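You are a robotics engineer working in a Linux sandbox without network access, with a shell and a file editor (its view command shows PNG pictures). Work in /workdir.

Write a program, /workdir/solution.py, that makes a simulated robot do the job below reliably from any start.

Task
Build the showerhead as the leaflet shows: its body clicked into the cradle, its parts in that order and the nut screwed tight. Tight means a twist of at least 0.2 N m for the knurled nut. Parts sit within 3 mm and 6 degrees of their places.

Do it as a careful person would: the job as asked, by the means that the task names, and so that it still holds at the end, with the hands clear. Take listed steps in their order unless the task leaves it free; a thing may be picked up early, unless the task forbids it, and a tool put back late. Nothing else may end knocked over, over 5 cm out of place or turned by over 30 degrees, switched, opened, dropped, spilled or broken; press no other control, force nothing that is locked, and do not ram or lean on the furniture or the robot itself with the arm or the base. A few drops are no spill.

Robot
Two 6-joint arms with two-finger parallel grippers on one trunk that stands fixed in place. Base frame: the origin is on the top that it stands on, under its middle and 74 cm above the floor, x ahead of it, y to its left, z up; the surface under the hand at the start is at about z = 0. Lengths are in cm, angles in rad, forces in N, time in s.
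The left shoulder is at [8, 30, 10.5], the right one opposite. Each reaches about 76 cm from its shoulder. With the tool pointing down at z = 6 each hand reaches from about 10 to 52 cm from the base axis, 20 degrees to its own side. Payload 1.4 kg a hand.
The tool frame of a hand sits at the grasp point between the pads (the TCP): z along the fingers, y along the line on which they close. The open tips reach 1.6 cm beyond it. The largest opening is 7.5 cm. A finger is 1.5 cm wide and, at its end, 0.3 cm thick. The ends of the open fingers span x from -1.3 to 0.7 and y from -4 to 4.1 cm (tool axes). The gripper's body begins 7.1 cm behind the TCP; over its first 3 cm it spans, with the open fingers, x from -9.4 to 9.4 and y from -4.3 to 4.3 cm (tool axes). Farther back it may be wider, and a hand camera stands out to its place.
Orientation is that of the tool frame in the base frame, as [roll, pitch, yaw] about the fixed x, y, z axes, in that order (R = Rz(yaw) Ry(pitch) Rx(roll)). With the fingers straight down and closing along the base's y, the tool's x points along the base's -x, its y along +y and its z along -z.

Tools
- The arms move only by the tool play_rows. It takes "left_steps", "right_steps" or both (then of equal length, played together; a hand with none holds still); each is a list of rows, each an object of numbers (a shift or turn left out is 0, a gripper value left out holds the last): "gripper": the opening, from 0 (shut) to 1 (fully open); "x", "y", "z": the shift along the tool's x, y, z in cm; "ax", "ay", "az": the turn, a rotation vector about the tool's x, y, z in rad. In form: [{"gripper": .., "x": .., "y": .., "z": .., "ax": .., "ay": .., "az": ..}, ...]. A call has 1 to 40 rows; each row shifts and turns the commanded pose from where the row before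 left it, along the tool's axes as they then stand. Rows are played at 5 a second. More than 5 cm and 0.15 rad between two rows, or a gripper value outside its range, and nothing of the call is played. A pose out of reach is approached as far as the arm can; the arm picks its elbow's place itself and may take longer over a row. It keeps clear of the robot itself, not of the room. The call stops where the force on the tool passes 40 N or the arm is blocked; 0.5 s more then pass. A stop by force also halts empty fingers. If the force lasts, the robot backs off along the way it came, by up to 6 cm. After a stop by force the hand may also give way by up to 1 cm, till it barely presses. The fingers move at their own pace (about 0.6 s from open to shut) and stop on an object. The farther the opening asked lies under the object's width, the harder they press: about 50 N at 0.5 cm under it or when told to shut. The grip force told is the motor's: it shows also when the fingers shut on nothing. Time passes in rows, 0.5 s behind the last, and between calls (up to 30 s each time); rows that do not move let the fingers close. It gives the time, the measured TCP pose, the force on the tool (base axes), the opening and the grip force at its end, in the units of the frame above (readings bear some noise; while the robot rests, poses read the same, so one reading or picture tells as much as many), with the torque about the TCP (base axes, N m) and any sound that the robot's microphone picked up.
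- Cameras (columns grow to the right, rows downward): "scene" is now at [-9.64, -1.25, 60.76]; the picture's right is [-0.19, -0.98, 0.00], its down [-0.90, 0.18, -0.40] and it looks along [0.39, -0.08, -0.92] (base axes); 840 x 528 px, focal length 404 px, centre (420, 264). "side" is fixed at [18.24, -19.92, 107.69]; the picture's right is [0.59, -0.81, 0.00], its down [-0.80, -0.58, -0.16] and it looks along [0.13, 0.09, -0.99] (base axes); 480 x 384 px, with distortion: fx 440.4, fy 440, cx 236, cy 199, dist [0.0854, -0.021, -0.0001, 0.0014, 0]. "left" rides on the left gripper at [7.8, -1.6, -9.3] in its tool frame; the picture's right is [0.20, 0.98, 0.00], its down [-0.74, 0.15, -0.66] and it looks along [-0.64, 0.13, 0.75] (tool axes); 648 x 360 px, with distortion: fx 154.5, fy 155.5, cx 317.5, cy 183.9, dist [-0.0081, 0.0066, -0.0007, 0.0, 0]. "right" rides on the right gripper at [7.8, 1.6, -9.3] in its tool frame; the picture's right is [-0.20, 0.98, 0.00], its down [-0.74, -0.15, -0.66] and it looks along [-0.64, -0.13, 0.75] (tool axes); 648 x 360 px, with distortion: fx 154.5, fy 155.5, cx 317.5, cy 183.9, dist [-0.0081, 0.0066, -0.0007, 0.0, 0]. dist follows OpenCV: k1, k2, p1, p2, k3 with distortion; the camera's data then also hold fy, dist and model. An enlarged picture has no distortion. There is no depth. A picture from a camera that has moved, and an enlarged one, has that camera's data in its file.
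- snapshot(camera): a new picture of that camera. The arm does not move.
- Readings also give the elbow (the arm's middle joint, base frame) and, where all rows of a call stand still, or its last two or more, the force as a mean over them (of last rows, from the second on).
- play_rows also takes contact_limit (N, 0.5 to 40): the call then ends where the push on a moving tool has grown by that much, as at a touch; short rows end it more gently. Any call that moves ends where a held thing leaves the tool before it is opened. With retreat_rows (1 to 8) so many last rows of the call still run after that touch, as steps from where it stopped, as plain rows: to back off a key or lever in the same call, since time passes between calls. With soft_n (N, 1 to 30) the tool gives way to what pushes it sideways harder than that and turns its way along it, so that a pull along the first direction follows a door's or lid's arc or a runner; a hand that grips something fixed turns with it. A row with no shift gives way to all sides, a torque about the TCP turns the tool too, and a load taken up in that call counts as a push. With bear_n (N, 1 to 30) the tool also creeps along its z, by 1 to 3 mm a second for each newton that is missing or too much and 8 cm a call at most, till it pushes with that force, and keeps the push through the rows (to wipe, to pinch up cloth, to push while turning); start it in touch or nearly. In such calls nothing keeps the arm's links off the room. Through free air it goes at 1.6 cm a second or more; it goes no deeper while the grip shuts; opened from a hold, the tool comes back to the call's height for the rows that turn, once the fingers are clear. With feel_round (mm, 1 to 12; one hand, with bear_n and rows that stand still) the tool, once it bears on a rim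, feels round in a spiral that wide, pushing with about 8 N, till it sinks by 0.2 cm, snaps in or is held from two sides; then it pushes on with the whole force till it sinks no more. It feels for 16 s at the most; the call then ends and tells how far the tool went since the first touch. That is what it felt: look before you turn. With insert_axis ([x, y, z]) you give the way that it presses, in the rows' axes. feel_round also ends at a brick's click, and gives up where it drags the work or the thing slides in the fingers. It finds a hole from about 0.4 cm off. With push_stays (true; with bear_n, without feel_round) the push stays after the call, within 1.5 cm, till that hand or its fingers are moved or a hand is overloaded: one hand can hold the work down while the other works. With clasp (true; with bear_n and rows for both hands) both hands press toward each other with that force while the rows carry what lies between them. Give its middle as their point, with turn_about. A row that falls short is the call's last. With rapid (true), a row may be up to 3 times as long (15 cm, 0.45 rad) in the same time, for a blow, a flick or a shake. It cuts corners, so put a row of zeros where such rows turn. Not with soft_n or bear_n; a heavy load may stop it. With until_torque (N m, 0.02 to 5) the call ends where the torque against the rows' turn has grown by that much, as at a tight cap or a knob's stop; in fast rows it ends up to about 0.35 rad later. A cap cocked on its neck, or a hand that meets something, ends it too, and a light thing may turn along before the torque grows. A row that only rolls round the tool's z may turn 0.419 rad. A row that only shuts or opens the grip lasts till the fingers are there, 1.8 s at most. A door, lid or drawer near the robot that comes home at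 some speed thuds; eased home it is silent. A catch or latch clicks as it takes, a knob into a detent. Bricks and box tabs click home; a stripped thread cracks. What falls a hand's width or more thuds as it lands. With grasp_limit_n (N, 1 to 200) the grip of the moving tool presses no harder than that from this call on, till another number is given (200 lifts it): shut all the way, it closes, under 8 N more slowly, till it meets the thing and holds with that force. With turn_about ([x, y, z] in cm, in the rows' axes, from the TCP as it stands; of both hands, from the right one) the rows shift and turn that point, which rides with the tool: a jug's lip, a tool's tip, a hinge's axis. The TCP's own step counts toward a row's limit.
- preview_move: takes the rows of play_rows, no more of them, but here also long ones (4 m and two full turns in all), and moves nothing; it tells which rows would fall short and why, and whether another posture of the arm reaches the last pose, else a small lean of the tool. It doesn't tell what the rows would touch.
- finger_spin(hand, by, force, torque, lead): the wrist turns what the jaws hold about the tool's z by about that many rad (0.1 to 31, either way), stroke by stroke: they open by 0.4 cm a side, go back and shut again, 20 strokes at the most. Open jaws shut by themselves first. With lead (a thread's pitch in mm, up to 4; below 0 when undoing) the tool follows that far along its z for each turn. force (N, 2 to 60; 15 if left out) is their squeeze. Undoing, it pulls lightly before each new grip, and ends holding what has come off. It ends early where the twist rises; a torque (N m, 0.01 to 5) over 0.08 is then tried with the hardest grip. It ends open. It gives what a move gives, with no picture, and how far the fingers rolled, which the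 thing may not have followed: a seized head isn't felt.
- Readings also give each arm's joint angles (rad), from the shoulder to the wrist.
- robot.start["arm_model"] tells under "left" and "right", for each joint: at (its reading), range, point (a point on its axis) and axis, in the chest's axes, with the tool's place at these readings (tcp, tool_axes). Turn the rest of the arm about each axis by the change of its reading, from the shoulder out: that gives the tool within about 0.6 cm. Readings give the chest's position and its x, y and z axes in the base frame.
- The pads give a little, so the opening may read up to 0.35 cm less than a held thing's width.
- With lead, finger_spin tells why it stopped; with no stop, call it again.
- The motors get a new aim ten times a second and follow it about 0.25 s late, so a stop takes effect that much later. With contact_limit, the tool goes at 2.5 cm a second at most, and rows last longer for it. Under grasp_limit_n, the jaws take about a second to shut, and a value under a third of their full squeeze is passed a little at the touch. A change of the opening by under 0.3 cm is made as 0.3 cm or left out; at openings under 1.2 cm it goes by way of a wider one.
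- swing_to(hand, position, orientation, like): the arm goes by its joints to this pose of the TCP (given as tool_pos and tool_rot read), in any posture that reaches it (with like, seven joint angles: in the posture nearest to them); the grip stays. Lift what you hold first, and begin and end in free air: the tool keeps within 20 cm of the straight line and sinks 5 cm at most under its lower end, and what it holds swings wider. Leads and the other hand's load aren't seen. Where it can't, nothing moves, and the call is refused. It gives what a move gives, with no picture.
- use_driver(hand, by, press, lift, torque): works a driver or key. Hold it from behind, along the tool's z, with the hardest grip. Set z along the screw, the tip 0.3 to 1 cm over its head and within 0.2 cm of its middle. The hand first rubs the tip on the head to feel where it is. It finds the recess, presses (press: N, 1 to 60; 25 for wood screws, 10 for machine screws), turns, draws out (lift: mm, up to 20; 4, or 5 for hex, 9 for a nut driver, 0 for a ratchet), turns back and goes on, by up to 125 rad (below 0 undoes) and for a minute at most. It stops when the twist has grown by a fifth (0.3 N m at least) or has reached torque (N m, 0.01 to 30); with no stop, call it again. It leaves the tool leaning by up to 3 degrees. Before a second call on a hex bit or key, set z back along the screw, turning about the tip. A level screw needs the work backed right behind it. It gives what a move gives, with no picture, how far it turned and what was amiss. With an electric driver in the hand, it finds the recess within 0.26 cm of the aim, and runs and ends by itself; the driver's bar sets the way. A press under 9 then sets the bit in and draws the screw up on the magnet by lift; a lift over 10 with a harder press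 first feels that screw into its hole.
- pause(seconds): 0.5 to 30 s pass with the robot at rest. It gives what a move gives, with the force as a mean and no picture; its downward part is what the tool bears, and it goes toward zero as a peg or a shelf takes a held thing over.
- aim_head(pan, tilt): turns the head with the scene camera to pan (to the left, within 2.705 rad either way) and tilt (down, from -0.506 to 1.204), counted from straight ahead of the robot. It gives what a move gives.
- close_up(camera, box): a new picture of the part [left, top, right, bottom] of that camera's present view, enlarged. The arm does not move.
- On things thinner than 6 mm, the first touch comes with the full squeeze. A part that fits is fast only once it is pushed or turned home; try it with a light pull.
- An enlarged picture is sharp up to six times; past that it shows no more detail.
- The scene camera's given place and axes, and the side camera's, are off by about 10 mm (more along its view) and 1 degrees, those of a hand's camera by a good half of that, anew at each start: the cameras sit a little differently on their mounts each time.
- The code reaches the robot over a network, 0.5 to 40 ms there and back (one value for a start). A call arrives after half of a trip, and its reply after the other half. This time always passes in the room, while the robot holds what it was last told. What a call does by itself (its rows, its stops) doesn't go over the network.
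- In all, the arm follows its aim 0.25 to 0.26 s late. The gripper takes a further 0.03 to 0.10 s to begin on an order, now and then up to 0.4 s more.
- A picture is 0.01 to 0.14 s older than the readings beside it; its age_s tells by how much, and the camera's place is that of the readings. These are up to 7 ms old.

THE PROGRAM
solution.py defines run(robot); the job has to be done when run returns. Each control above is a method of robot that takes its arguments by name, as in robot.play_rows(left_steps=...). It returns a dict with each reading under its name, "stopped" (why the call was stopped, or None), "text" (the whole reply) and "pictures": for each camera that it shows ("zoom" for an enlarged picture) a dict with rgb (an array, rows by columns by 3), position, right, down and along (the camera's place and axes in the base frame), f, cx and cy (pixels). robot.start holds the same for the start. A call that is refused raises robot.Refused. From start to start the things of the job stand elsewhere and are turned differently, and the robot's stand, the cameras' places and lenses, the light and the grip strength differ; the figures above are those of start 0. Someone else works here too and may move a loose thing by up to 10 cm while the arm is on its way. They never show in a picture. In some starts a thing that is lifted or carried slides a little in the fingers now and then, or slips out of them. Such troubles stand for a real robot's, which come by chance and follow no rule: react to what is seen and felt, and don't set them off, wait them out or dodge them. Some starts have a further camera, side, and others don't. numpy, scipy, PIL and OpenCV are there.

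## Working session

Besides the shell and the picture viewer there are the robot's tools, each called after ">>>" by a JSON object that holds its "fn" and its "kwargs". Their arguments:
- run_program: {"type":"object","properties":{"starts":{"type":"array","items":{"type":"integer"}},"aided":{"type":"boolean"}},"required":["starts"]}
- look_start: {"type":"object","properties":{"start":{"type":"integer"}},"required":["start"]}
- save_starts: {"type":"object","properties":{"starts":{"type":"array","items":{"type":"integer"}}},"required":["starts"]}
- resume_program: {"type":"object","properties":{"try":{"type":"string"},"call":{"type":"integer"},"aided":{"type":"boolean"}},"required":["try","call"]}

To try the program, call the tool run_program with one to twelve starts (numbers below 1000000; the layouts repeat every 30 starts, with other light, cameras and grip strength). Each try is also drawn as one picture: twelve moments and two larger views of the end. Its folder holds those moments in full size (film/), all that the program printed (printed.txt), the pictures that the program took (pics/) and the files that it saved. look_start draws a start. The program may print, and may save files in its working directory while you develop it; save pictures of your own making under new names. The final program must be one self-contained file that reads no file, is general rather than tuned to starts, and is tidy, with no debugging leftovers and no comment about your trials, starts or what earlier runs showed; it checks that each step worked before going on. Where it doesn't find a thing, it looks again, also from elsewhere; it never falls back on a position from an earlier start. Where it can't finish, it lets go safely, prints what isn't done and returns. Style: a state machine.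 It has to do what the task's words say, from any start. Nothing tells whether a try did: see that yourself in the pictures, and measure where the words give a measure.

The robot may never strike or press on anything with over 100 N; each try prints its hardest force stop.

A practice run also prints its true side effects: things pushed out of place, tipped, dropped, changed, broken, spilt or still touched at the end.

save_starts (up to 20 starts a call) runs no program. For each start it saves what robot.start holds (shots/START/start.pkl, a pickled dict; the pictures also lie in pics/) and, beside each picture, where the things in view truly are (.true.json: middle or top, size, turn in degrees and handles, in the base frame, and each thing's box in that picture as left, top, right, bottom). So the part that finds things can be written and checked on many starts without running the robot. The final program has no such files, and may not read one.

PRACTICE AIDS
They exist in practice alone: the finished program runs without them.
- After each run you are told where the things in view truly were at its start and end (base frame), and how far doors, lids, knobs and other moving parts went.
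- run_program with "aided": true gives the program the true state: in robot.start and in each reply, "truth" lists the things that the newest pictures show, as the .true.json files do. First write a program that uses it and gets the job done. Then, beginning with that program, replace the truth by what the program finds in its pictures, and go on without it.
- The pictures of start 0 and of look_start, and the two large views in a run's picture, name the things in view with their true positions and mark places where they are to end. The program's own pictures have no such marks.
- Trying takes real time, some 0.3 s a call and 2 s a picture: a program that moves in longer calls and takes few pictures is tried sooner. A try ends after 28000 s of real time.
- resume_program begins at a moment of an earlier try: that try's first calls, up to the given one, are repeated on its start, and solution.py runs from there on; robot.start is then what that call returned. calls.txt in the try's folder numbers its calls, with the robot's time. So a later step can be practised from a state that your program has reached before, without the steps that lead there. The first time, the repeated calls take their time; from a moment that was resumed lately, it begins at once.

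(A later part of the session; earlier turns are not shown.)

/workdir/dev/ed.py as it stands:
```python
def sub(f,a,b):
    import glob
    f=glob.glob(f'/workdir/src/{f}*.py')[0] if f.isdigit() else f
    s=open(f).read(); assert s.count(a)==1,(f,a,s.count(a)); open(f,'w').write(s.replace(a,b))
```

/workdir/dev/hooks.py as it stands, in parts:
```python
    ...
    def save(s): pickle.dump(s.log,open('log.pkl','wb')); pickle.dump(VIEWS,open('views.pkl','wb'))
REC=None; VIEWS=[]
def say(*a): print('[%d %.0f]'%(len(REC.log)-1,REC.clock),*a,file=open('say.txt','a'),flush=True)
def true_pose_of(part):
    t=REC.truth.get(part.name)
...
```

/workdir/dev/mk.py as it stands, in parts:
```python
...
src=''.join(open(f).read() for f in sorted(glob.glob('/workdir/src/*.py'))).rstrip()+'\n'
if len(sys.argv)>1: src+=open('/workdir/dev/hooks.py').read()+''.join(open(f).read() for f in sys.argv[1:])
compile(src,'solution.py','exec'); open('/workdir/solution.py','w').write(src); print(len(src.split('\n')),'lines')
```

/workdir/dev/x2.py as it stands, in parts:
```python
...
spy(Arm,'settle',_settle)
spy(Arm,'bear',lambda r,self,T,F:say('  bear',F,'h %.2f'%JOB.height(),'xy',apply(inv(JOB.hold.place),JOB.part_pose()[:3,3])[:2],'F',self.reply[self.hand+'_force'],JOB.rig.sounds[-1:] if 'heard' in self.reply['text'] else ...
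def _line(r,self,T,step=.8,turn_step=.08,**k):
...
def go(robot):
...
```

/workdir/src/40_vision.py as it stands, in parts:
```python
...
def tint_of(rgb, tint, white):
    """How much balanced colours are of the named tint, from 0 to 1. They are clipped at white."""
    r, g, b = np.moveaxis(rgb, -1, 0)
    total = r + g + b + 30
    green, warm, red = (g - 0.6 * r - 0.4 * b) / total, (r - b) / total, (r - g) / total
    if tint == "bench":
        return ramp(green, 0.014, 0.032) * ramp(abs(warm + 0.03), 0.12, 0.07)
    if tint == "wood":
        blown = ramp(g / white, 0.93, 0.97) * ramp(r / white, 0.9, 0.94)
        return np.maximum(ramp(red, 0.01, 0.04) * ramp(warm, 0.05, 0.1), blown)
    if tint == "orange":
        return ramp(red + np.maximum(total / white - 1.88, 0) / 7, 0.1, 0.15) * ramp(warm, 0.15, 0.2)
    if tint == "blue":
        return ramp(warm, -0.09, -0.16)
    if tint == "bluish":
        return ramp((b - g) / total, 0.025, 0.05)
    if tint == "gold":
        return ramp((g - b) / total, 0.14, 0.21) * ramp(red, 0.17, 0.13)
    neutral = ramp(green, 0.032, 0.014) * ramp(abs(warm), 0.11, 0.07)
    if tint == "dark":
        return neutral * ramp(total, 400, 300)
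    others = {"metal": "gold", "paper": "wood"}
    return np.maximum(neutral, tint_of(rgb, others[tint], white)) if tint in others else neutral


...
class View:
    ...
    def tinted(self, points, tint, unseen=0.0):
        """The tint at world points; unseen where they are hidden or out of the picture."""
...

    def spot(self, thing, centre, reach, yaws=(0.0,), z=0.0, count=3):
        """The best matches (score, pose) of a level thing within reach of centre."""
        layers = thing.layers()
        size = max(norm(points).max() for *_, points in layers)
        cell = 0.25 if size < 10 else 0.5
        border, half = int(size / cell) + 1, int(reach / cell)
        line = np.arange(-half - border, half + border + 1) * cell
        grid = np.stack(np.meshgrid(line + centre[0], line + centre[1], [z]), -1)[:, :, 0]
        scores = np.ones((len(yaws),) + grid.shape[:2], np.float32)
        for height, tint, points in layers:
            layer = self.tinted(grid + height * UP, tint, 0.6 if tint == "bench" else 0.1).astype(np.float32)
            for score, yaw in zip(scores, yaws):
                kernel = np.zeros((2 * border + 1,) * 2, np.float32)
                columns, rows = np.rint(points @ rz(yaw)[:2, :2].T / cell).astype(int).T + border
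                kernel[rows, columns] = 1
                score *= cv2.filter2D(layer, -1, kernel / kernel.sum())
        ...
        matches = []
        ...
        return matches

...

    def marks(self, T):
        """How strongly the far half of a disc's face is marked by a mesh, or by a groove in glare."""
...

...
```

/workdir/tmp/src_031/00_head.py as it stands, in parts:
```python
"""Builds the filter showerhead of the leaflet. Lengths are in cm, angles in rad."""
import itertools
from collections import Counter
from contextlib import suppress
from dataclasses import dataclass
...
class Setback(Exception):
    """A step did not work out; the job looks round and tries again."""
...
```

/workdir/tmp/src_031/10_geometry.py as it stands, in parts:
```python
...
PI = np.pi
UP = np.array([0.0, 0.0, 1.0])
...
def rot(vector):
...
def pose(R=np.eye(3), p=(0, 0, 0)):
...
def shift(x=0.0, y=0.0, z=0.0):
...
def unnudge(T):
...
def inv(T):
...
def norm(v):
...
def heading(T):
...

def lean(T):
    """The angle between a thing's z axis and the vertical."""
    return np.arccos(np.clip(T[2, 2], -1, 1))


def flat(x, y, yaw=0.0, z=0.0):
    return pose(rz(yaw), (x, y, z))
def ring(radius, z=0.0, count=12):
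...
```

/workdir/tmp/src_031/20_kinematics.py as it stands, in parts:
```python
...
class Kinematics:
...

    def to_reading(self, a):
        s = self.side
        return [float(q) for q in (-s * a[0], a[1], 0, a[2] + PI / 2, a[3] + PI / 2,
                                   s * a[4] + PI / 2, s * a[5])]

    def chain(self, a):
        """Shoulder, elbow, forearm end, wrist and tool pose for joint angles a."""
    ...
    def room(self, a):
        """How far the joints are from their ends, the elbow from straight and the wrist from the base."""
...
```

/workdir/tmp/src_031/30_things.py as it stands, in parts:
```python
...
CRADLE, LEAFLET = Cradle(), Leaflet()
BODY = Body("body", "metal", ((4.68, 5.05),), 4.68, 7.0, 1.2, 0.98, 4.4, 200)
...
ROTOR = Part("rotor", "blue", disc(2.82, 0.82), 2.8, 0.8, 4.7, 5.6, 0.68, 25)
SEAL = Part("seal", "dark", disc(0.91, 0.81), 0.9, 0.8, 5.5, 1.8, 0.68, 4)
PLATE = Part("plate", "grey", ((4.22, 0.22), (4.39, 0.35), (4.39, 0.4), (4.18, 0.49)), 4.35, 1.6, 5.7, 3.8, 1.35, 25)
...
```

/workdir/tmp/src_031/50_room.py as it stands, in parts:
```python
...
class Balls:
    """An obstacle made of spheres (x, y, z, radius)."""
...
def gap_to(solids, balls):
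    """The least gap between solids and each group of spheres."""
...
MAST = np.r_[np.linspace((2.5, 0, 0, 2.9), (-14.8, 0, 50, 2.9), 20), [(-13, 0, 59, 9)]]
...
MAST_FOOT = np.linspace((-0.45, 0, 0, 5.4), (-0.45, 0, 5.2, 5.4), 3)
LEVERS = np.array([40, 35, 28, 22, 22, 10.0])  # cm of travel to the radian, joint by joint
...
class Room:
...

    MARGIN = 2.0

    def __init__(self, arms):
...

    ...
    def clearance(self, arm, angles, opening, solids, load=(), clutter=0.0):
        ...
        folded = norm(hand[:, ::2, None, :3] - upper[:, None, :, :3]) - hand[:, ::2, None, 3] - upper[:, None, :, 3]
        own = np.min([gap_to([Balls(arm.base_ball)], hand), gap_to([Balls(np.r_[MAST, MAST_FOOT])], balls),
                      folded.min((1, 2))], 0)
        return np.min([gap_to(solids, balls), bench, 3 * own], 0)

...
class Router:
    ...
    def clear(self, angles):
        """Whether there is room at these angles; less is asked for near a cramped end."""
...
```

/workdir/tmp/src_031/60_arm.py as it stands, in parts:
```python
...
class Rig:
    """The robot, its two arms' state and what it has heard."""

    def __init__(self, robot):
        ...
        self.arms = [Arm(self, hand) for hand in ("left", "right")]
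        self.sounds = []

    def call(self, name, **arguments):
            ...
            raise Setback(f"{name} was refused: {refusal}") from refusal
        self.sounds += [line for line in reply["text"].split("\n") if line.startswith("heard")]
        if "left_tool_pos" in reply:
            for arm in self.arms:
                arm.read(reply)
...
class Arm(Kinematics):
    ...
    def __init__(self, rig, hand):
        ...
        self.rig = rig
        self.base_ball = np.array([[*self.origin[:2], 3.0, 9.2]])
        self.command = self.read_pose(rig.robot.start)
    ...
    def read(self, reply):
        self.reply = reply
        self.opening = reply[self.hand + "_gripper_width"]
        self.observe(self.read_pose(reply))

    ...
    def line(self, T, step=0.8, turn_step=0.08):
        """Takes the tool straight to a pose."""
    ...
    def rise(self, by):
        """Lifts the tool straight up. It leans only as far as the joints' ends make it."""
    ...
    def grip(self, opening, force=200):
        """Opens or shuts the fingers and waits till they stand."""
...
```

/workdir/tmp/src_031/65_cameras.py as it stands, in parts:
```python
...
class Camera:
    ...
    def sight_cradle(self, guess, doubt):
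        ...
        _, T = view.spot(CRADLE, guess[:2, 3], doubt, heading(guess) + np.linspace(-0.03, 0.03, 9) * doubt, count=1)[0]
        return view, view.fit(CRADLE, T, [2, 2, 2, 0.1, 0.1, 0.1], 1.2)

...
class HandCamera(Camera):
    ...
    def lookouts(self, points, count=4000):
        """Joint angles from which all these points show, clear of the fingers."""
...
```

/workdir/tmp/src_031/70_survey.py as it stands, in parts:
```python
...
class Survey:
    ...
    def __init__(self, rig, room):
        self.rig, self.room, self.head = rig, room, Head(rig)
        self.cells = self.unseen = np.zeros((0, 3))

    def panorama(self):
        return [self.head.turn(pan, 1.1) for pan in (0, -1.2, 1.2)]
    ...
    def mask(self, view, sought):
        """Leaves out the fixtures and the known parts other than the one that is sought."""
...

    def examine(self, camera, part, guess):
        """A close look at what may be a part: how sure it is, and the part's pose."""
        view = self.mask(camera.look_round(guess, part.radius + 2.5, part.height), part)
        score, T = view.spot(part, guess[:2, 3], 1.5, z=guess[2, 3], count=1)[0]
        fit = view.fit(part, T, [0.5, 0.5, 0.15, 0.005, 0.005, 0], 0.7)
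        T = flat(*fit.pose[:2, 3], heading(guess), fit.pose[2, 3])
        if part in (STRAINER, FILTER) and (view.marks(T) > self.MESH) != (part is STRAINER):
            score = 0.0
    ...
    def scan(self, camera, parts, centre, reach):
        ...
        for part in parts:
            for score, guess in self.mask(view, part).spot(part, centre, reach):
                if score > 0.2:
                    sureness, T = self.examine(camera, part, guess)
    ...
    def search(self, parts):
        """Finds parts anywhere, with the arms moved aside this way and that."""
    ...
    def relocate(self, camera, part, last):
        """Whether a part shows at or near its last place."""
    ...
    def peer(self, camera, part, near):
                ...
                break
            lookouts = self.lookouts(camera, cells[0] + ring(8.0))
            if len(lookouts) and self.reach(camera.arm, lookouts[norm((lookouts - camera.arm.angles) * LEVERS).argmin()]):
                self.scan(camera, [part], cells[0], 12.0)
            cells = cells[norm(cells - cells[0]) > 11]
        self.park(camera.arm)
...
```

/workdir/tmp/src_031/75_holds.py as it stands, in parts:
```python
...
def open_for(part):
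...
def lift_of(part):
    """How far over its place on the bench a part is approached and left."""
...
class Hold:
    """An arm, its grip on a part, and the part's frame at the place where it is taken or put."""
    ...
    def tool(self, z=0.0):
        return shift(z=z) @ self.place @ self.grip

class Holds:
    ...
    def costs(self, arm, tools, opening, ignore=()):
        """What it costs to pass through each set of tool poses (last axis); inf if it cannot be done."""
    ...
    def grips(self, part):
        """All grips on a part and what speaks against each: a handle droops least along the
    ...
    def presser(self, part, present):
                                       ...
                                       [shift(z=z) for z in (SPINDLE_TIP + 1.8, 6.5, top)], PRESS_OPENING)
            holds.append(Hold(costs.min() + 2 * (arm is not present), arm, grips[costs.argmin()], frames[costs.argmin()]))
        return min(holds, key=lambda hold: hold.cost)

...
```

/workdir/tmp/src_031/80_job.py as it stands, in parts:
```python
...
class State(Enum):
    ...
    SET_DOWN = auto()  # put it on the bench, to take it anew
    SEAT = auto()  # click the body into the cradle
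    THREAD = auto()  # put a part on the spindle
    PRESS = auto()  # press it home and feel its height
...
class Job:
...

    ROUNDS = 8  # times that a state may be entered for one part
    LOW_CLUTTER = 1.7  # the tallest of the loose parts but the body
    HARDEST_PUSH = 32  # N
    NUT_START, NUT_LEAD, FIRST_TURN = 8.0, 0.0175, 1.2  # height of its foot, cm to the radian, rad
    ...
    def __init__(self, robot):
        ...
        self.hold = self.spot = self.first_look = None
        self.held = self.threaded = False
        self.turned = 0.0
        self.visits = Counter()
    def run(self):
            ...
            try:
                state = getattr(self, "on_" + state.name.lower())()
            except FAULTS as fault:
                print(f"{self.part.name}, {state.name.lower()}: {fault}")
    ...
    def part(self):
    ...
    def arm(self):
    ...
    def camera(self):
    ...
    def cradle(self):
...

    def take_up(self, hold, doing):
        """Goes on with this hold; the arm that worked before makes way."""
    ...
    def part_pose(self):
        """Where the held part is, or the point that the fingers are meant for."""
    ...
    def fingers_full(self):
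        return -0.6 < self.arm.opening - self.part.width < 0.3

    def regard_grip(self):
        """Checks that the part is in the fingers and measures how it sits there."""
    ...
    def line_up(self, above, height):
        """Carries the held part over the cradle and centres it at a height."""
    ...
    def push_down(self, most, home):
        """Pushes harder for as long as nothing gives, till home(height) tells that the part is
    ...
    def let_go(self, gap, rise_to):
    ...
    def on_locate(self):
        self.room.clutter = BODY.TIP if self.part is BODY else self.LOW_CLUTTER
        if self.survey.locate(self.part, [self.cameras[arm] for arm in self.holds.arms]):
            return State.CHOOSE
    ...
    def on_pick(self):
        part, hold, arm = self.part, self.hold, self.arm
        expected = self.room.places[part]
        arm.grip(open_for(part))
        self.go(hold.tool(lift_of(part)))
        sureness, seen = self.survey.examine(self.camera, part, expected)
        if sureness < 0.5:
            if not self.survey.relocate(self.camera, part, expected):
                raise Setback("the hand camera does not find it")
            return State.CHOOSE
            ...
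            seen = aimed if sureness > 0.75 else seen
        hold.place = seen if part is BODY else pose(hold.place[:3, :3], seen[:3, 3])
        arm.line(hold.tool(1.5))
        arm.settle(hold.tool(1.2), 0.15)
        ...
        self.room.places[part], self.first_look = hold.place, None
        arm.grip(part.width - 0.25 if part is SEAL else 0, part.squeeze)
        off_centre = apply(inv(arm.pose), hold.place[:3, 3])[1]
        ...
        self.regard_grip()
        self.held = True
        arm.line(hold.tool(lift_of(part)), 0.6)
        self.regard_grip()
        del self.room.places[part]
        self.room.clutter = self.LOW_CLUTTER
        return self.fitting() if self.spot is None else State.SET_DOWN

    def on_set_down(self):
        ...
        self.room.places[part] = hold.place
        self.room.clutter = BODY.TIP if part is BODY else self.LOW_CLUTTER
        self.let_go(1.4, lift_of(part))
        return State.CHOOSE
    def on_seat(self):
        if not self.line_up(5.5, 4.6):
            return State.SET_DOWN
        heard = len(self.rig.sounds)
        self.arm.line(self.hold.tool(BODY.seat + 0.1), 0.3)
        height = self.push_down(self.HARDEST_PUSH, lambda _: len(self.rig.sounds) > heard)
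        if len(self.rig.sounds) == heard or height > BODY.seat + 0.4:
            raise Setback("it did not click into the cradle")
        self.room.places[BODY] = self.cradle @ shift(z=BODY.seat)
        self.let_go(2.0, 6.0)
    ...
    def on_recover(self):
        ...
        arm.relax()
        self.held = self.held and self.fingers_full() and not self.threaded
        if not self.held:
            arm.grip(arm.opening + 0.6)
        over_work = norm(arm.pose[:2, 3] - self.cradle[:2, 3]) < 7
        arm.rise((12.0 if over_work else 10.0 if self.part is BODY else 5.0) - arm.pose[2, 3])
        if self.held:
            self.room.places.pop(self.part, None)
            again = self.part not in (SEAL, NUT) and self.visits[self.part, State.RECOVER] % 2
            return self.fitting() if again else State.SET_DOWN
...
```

```bash
cd /workdir && python - <<'E'
import sys; sys.path.insert(0,'dev')
from ed import sub
sub('65','view.fit(CRADLE, T, [2, 2, 2, 0.1, 0.1, 0.1], 1.2)','view.fit(CRADLE, T, [2, 2, 2, 0.1, 0.1, 0.1], 2.2)')
# dev-only helpers out
sub('10','''def lean(T):
    """The angle between a thing's z axis and the vertical."""
    return np.arccos(np.clip(T[2, 2], -1, 1))


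''','')
sub('20','''    def to_reading(self, a):
        s = self.side
        return [float(q) for q in (-s * a[0], a[1], 0, a[2] + PI / 2, a[3] + PI / 2,
                                   s * a[4] + PI / 2, s * a[5])]

''','')
sub('dev/hooks.py','REC=None; VIEWS=[]\n','REC=None; VIEWS=[]\ndef lean(T): return np.arccos(np.clip(T[2,2],-1,1))\n')
# margins to the robot itself
sub('50','''        own = np.min([gap_to([Balls(arm.base_ball)], hand), gap_to([Balls(np.r_[MAST, MAST_FOOT])], balls),
                      folded.min((1, 2))], 0)''','''        mast = gap_to([Balls(np.r_[MAST, MAST_FOOT])], balls) - self.MAST_MARGIN
        own = np.min([gap_to([Balls(arm.base_ball)], hand), mast, folded.min((1, 2))], 0)''')
sub('50','    MARGIN = 2.0\n','    MARGIN, MAST_MARGIN = 2.0, 1.1\n')
sub('60','3.0, 9.2]])','3.0, 9.5]])')
# sounds, grip force
sub('60','''        self.sounds = []
''','''        self.clicked = False
''')
sub('60','''        self.sounds += [line for line in reply["text"].split("\\n") if line.startswith("heard")]
''','''        self.clicked |= bool(re.search(r"^heard.*(snap|click)", reply["text"], re.MULTILINE))
''')
sub('60','"""The robot, its two arms\' state and what it has heard."""','"""The robot, its two arms\' state and whether it has heard a click."""')
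sub('00','import itertools\n','import itertools\nimport re\n')
sub('60','''        self.opening = reply[self.hand + "_gripper_width"]
''','''        self.opening, self.squeeze = reply[self.hand + "_gripper_width"], reply[self.hand + "_grip_force"]
''')
sub('80','return -0.6 < self.arm.opening - self.part.width < 0.3','return -0.6 < self.arm.opening - self.part.width < 0.3 and self.arm.squeeze > 0.7')
sub('80','part.width - 0.25 if part is SEAL','part.width - 0.3 if part is SEAL')
sub('30','0.9, 0.8, 5.5, 1.8, 0.68, 4)','0.9, 0.8, 5.5, 1.8, 0.68, 10)')
sub('75','return shift(z=z) @ self.place @ self.grip','return self.place @ shift(z=z) @ self.grip')
# fallen parts
sub('40','''    if tint == "orange":''','''    if tint == "ground":
        return np.maximum(tint_of(rgb, "bench", white), tint_of(rgb, "wood", white))
    if tint == "orange":''')
sub('40','''    def spot(self, thing, centre, reach, yaws=(0.0,), z=0.0, count=3):
        """The best matches (score, pose) of a level thing within reach of centre."""''','''    def spot(self, thing, centre, reach, yaws=(0.0,), z=0.0, count=3, ground="bench"):
        """The best matches (score, pose) of a level thing within reach of centre, on a ground of that tint."""''')
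sub('40','''            layer = self.tinted(grid + height * UP, tint, 0.6 if tint == "bench" else 0.1).astype(np.float32)
''','''            tint, unseen = (ground, 0.6) if tint == "bench" else (tint, 0.1)
            layer = self.tinted(grid + height * UP, tint, unseen).astype(np.float32)
''')
sub('40','''    def marks(self, T):''','''    def fit_aslant(self, part, guesses):
        """Fits a part that may lie on or against something else."""
        top = shift(z=part.profile[-1][1])
        leans = [top @ pose(rot(axis)) @ inv(top) for axis in ring(0.3, count=6)]
        starts = guesses + [guesses[-1] @ lean for lean in leans]
        for reach in (1.5, 0.6):
            best = max((self.fit(part, T, [1, 1, 1, 0.15, 0.15, 0], reach, T @ top) for T in starts),
                       key=lambda fit: fit.share)
            starts = [best.pose]
        return best

    def marks(self, T):''')
sub('70','''        self.cells = self.unseen = np.zeros((0, 3))
''','''        self.cells = self.unseen = np.zeros((0, 3))
        self.fallen = None  # a part that has slipped out of the fingers
''')
sub('70','''        score, T = view.spot(part, guess[:2, 3], 1.5, z=guess[2, 3], count=1)[0]
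        fit = view.fit(part, T, [0.5, 0.5, 0.15, 0.005, 0.005, 0], 0.7)
        T = flat(*fit.pose[:2, 3], heading(guess), fit.pose[2, 3])
''','''        score, T = view.spot(part, guess[:2, 3], 1.5, z=guess[2, 3], count=1, ground=self.ground(part))[0]
        T = T @ flat(0, 0, heading(guess))
        fit = (view.fit_aslant(part, [guess, T]) if part is self.fallen
               else view.fit(part, T, [0.5, 0.5, 0.15, 0.005, 0.005, 0], 0.7))
        T = fit.pose
''')
sub('70','''    def examine(self, camera, part, guess):''','''    def ground(self, part):
        """The tint of what a part may lie on."""
        return "ground" if part is self.fallen else "bench"

    def examine(self, camera, part, guess):''')
sub('70','''            for score, guess in self.mask(view, part).spot(part, centre, reach):
''','''            z = 1.0 if part is self.fallen else 0.0
            for score, guess in self.mask(view, part).spot(part, centre, reach, z=z, ground=self.ground(part)):
''')
sub('70','''            lookouts = self.lookouts(camera, cells[0] + ring(8.0))
            if len(lookouts) and self.reach(camera.arm, lookouts[norm((lookouts - camera.arm.angles) * LEVERS).argmin()]):
''','''            lookouts = self.lookouts(camera, cells[0] + ring(8.0))
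            ways = norm((lookouts - camera.arm.angles) * LEVERS)
            if len(lookouts) and self.reach(camera.arm, lookouts[ways.argmin()]):
''')
sub('75','''            holds.append(Hold(costs.min() + 2 * (arm is not present), arm, grips[costs.argmin()], frames[costs.argmin()]))
''','''            costs += 2 * (arm is not present)
            holds.append(Hold(costs.min(), arm, grips[costs.argmin()], frames[costs.argmin()]))
''')
# the job
sub('80','''    SEAT = auto()  # click the body into the cradle
''','''    SEAT = auto()  # lower the body between the cradle's pegs
    CLICK = auto()  # press it in
''')
sub('80','ROUNDS = 8 ','ROUNDS = 12 ')
sub('80','''    LOW_CLUTTER = 1.7  # the tallest of the loose parts but the body
''','')
sub('80','''            try:
                state = getattr''','''            try:
                self.mind_clutter()
                state = getattr''')
sub('80','''    def take_up(self, hold, doing):''','''    def mind_clutter(self):
        """Tells the room how high a loose part can stand."""
        tallest = BODY if self.part is BODY and not self.held else PLATE
        self.room.clutter = tallest.height + (0.1 if self.survey.fallen is None else 3.0)

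    def take_up(self, hold, doing):''')
sub('80','''        self.room.clutter = BODY.TIP if self.part is BODY else self.LOW_CLUTTER
        if self.survey.locate''','''        if self.survey.locate''')
sub('80','''        self.room.clutter = BODY.TIP if part is BODY else self.LOW_CLUTTER
        self.let_go(1.4''','''        self.let_go(1.4''')
sub('80','''        expected = self.room.places[part]
        arm.grip(open_for(part))
        self.go(hold.tool(lift_of(part)))
        sureness, seen = self.survey.examine(self.camera, part, expected)
        if sureness < 0.5:
            if not self.survey.relocate(self.camera, part, expected):
''','''        arm.grip(open_for(part))
        self.go(hold.tool(lift_of(part)))
        sureness, seen = self.survey.examine(self.camera, part, hold.place)
        if sureness < 0.5:
            if not self.survey.relocate(self.camera, part, hold.place):
''')
sub('80','''        hold.place = seen if part is BODY else pose(hold.place[:3, :3], seen[:3, 3])
''','''        hold.place = self.room.places[part] = seen
        if part is self.survey.fallen and np.isinf(self.holds.costs(arm, hold.tool()[None, None], open_for(part), [part])):
            return State.CHOOSE
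''')
sub('80','''        self.held = True
        arm.line(hold.tool(lift_of(part)), 0.6)
        self.regard_grip()
        del self.room.places[part]
        self.room.clutter = self.LOW_CLUTTER
''','''        self.held, self.survey.fallen = True, None
        del self.room.places[part]
        off_seat = unnudge(inv(self.cradle @ shift(z=BODY.seat)) @ hold.place)
        if part is BODY and norm(off_seat[:3]) < 0.8 and norm(off_seat[3:]) < 0.05:
            return State.CLICK
        arm.line(hold.tool(lift_of(part)), 0.6)
        self.regard_grip()
''')
sub('80','''        if not self.line_up(5.5, 4.6):
            return State.SET_DOWN
        heard = len(self.rig.sounds)
        self.arm.line(self.hold.tool(BODY.seat + 0.1), 0.3)
        height = self.push_down(self.HARDEST_PUSH, lambda _: len(self.rig.sounds) > heard)
        if len(self.rig.sounds) == heard or height > BODY.seat + 0.4:
            raise Setback("it did not click into the cradle")
''','''        """On the way down the hand is steered against the drift that the body's weight gives it."""
        hold, drift = self.hold, np.zeros(2)
        if not self.line_up(6.0, 5.3):
            return State.SET_DOWN
        self.rig.clicked = False
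        for z in np.linspace(5.0, 2.2, 8):
            self.arm.line(shift(*-drift) @ hold.tool(z), 0.25)
            drift = np.clip(drift + 0.6 * (self.part_pose() - hold.place)[:2, 3], -0.6, 0.6)
        if self.height() > 2.7:
            raise Setback("it hangs on the pegs")
        self.arm.line(shift(*-drift) @ hold.tool(BODY.seat + 0.1), 0.3)
        return State.CLICK

    def on_click(self):
        self.hold.place = shift(z=-self.hold.place[2, 3]) @ self.hold.place
        height = self.push_down(self.HARDEST_PUSH, lambda _: self.rig.clicked)
        if not self.rig.clicked or height > BODY.seat + 0.5:
            raise Setback("it did not click into the cradle")
''')
sub('80','''        self.held = self.held and self.fingers_full() and not self.threaded
        if not self.held:
            arm.grip(arm.opening + 0.6)
        over_work = norm(arm.pose[:2, 3] - self.cradle[:2, 3]) < 7
        arm.rise((12.0 if over_work else 10.0 if self.part is BODY else 5.0) - arm.pose[2, 3])
        if self.held:
            self.room.places.pop(self.part, None)
''','''        if self.held and not self.fingers_full() and not self.threaded:
            self.survey.fallen = self.part
        self.held = self.held and self.fingers_full() and not self.threaded
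        self.mind_clutter()
        if not self.held:
            arm.grip(arm.opening + 0.6)
        over_work = norm(arm.pose[:2, 3] - self.cradle[:2, 3]) < 7
        arm.rise(max(12.0 * over_work, 10.0 * (self.part is BODY), self.room.clutter + 3.5) - arm.pose[2, 3])
        if self.held:
''')
sub('80','''        self.threaded = False
        self.holds.mishaps.clear()''','''        self.threaded, self.survey.fallen = False, None
        self.holds.mishaps.clear()''')
sub('dev/x2.py',"JOB.rig.sounds[-1:] if 'heard' in self.reply['text'] else ''","[l for l in self.reply['text'].split('\\n') if l.startswith('heard')] or ''")
E
awk 'length>120{print FILENAME": "FNR}' src/*.py; grep -h "^heard" -r runs/031_start4[019]/log.pkl -a -o | sort | uniq -c | head; cd dev; python - <<'E'
import pickle,glob,collections
C=collections.Counter()
for f in glob.glob('/workdir/runs/0[23]*/log.pkl'):
    try:
        for n,k,e in pickle.load(open(f,'rb')):
            for l in e.get('text','').split('\n'):
                if 'heard' in l: C[l[:80]]+=1
    except Exception as x: pass
print(C)
E
cat rs.py x3.py
```

```text
src/80_job.py: 265
      2 heard
Counter({'heard: snap': 21, 'heard: pop': 1})
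"""rs.py run start part: writes tmp/state.py with restore(robot) -> Job, as it was after that part"""
import sys,pickle,base64,re,zlib
run=f'/workdir/runs/{int(sys.argv[1]):03d}_start{sys.argv[2]}'; part=sys.argv[3]
st=pickle.load(open(f'{run}/state_{part}.pkl','rb')); start=pickle.load(open(f'/workdir/shots/{int(sys.argv[2])%30}/start.pkl','rb'))
start={k:v for k,v in start.items() if k!='truth'}|{k:v for k,v in pickle.load(open(run+'/log.pkl','rb'))[0][2].items() if k!='truth'}
import json,glob
for n,p in start['pictures'].items():
    p['rgb']=p['rgb'].shape
    f=glob.glob(f'{run}/pics/000_{n}.json')
    if f: p.update({k:v for k,v in json.load(open(f[0])).items() if k in p and k!='rgb'})
call=[l for l in open(run+'/say.txt') if f'DONE {part}' in l][0].split()[0][1:]
open('/workdir/tmp/state.py','w').write(f'''
def restore(robot):
    global JOB
    import base64,zlib
    st,start=pickle.loads(zlib.decompress(base64.b64decode({base64.b64encode(zlib.compress(pickle.dumps((st,start))))!r})))
    for p in start['pictures'].values(): p['rgb']=np.zeros(p['rgb'],np.uint8)
    now=robot.pause(seconds=.5); robot.start=start|{{k:v for k,v in now.items() if k!='pictures'}}; robot.log[0]=('start',{{}},{{k:v for k,v in robot.start.items() if k!='pictures'}})
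    J=JOB=Job(robot); TH={{t.name:t for t in STEPS+(CRADLE,LEAFLET)}}
    J.room.places={{TH[k]:v for k,v in st['places'].items()}}; J.room.walls=[Solid(*w) for w in st['walls']]; J.room.bench=st['bench']; J.survey.cells=st['cells']
    J.survey.head.seat=st['seat']; J.survey.head.gains=st['gains'][2]
    for i,a in enumerate(J.rig.arms):
        a.sync(); a.errors=st['errors'][i]; c=J.cameras[a]=HandCamera(J.rig,a); c.mount=st['mounts'][i]; c.gains=st['gains'][i]
    J.holds.arms=[a for a in J.rig.arms if abs(a.errors-a.PRIOR).max()>0]; J.todo=list(STEPS[STEPS.index(TH[{part!r}])+1:]); J.room.clutter=J.LOW_CLUTTER
    arm=min(J.rig.arms,key=lambda a:norm(a.pose[:3,3]-J.cradle[:3,3])); J.hold=Hold(0,arm,np.eye(4),arm.pose)
    return J
def drive(J,state,until=(State.DONE,)):
    while state not in until:
        J.visits[J.part,state]+=1
        if J.visits[J.part,state]>J.ROUNDS: state=State.FINISH
        try: state=getattr(J,'on_'+state.name.lower())()
        except Setback as e: state=State.RECOVER
    return state
''')
print('try',run[9:],'call',call)
def go(robot):
    J=restore(robot); drive(J,State.LOCATE,(State.START_NUT,State.DONE))
    hold,arm,over=J.hold,J.arm,SPINDLE_TIP+.45
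    J.line_up(SPINDLE_TIP+1.8,over); centred=hold.place
    def tell(t):
        peek(); n=REC.truth['nut']; say(t,'h %.2f'%J.height(),'xy',apply(inv(centred),J.part_pose()[:3,3])[:2],'true',n['centre'],n['foot_top_z'],n.get('tilt'),'plate',REC.truth['plate']['centre'],'w',arm.opening,'tw',arm.twist,J.rig.sounds[-1:])
    for offset in (.5,.35,.22,-.22,.0):
        hold.place=centred@shift(x=offset); arm.line(hold.tool(over+.3)); arm.settle(hold.tool(over)); tell('offset %.2f'%offset)
        arm.line(hold.tool(J.NUT_START-.2),.2); tell(' down')
        hold.place=hold.place@flat(0,0,-1.2); arm.line(hold.tool(J.NUT_START-.3)); tell(' turned')
        before=J.height(); arm.bear(hold.tool(),-5); tell(' pulled')
        if J.height()<before+.45:
            arm.relax(); hold.place=hold.place@flat(0,0,1.6); arm.line(hold.tool(J.NUT_START+.1)); arm.bear(hold.tool(),-5); tell(' undone')
            if J.height()<before+.45: break
        try: J.regard_grip()
        except Setback as e: say(e)
```

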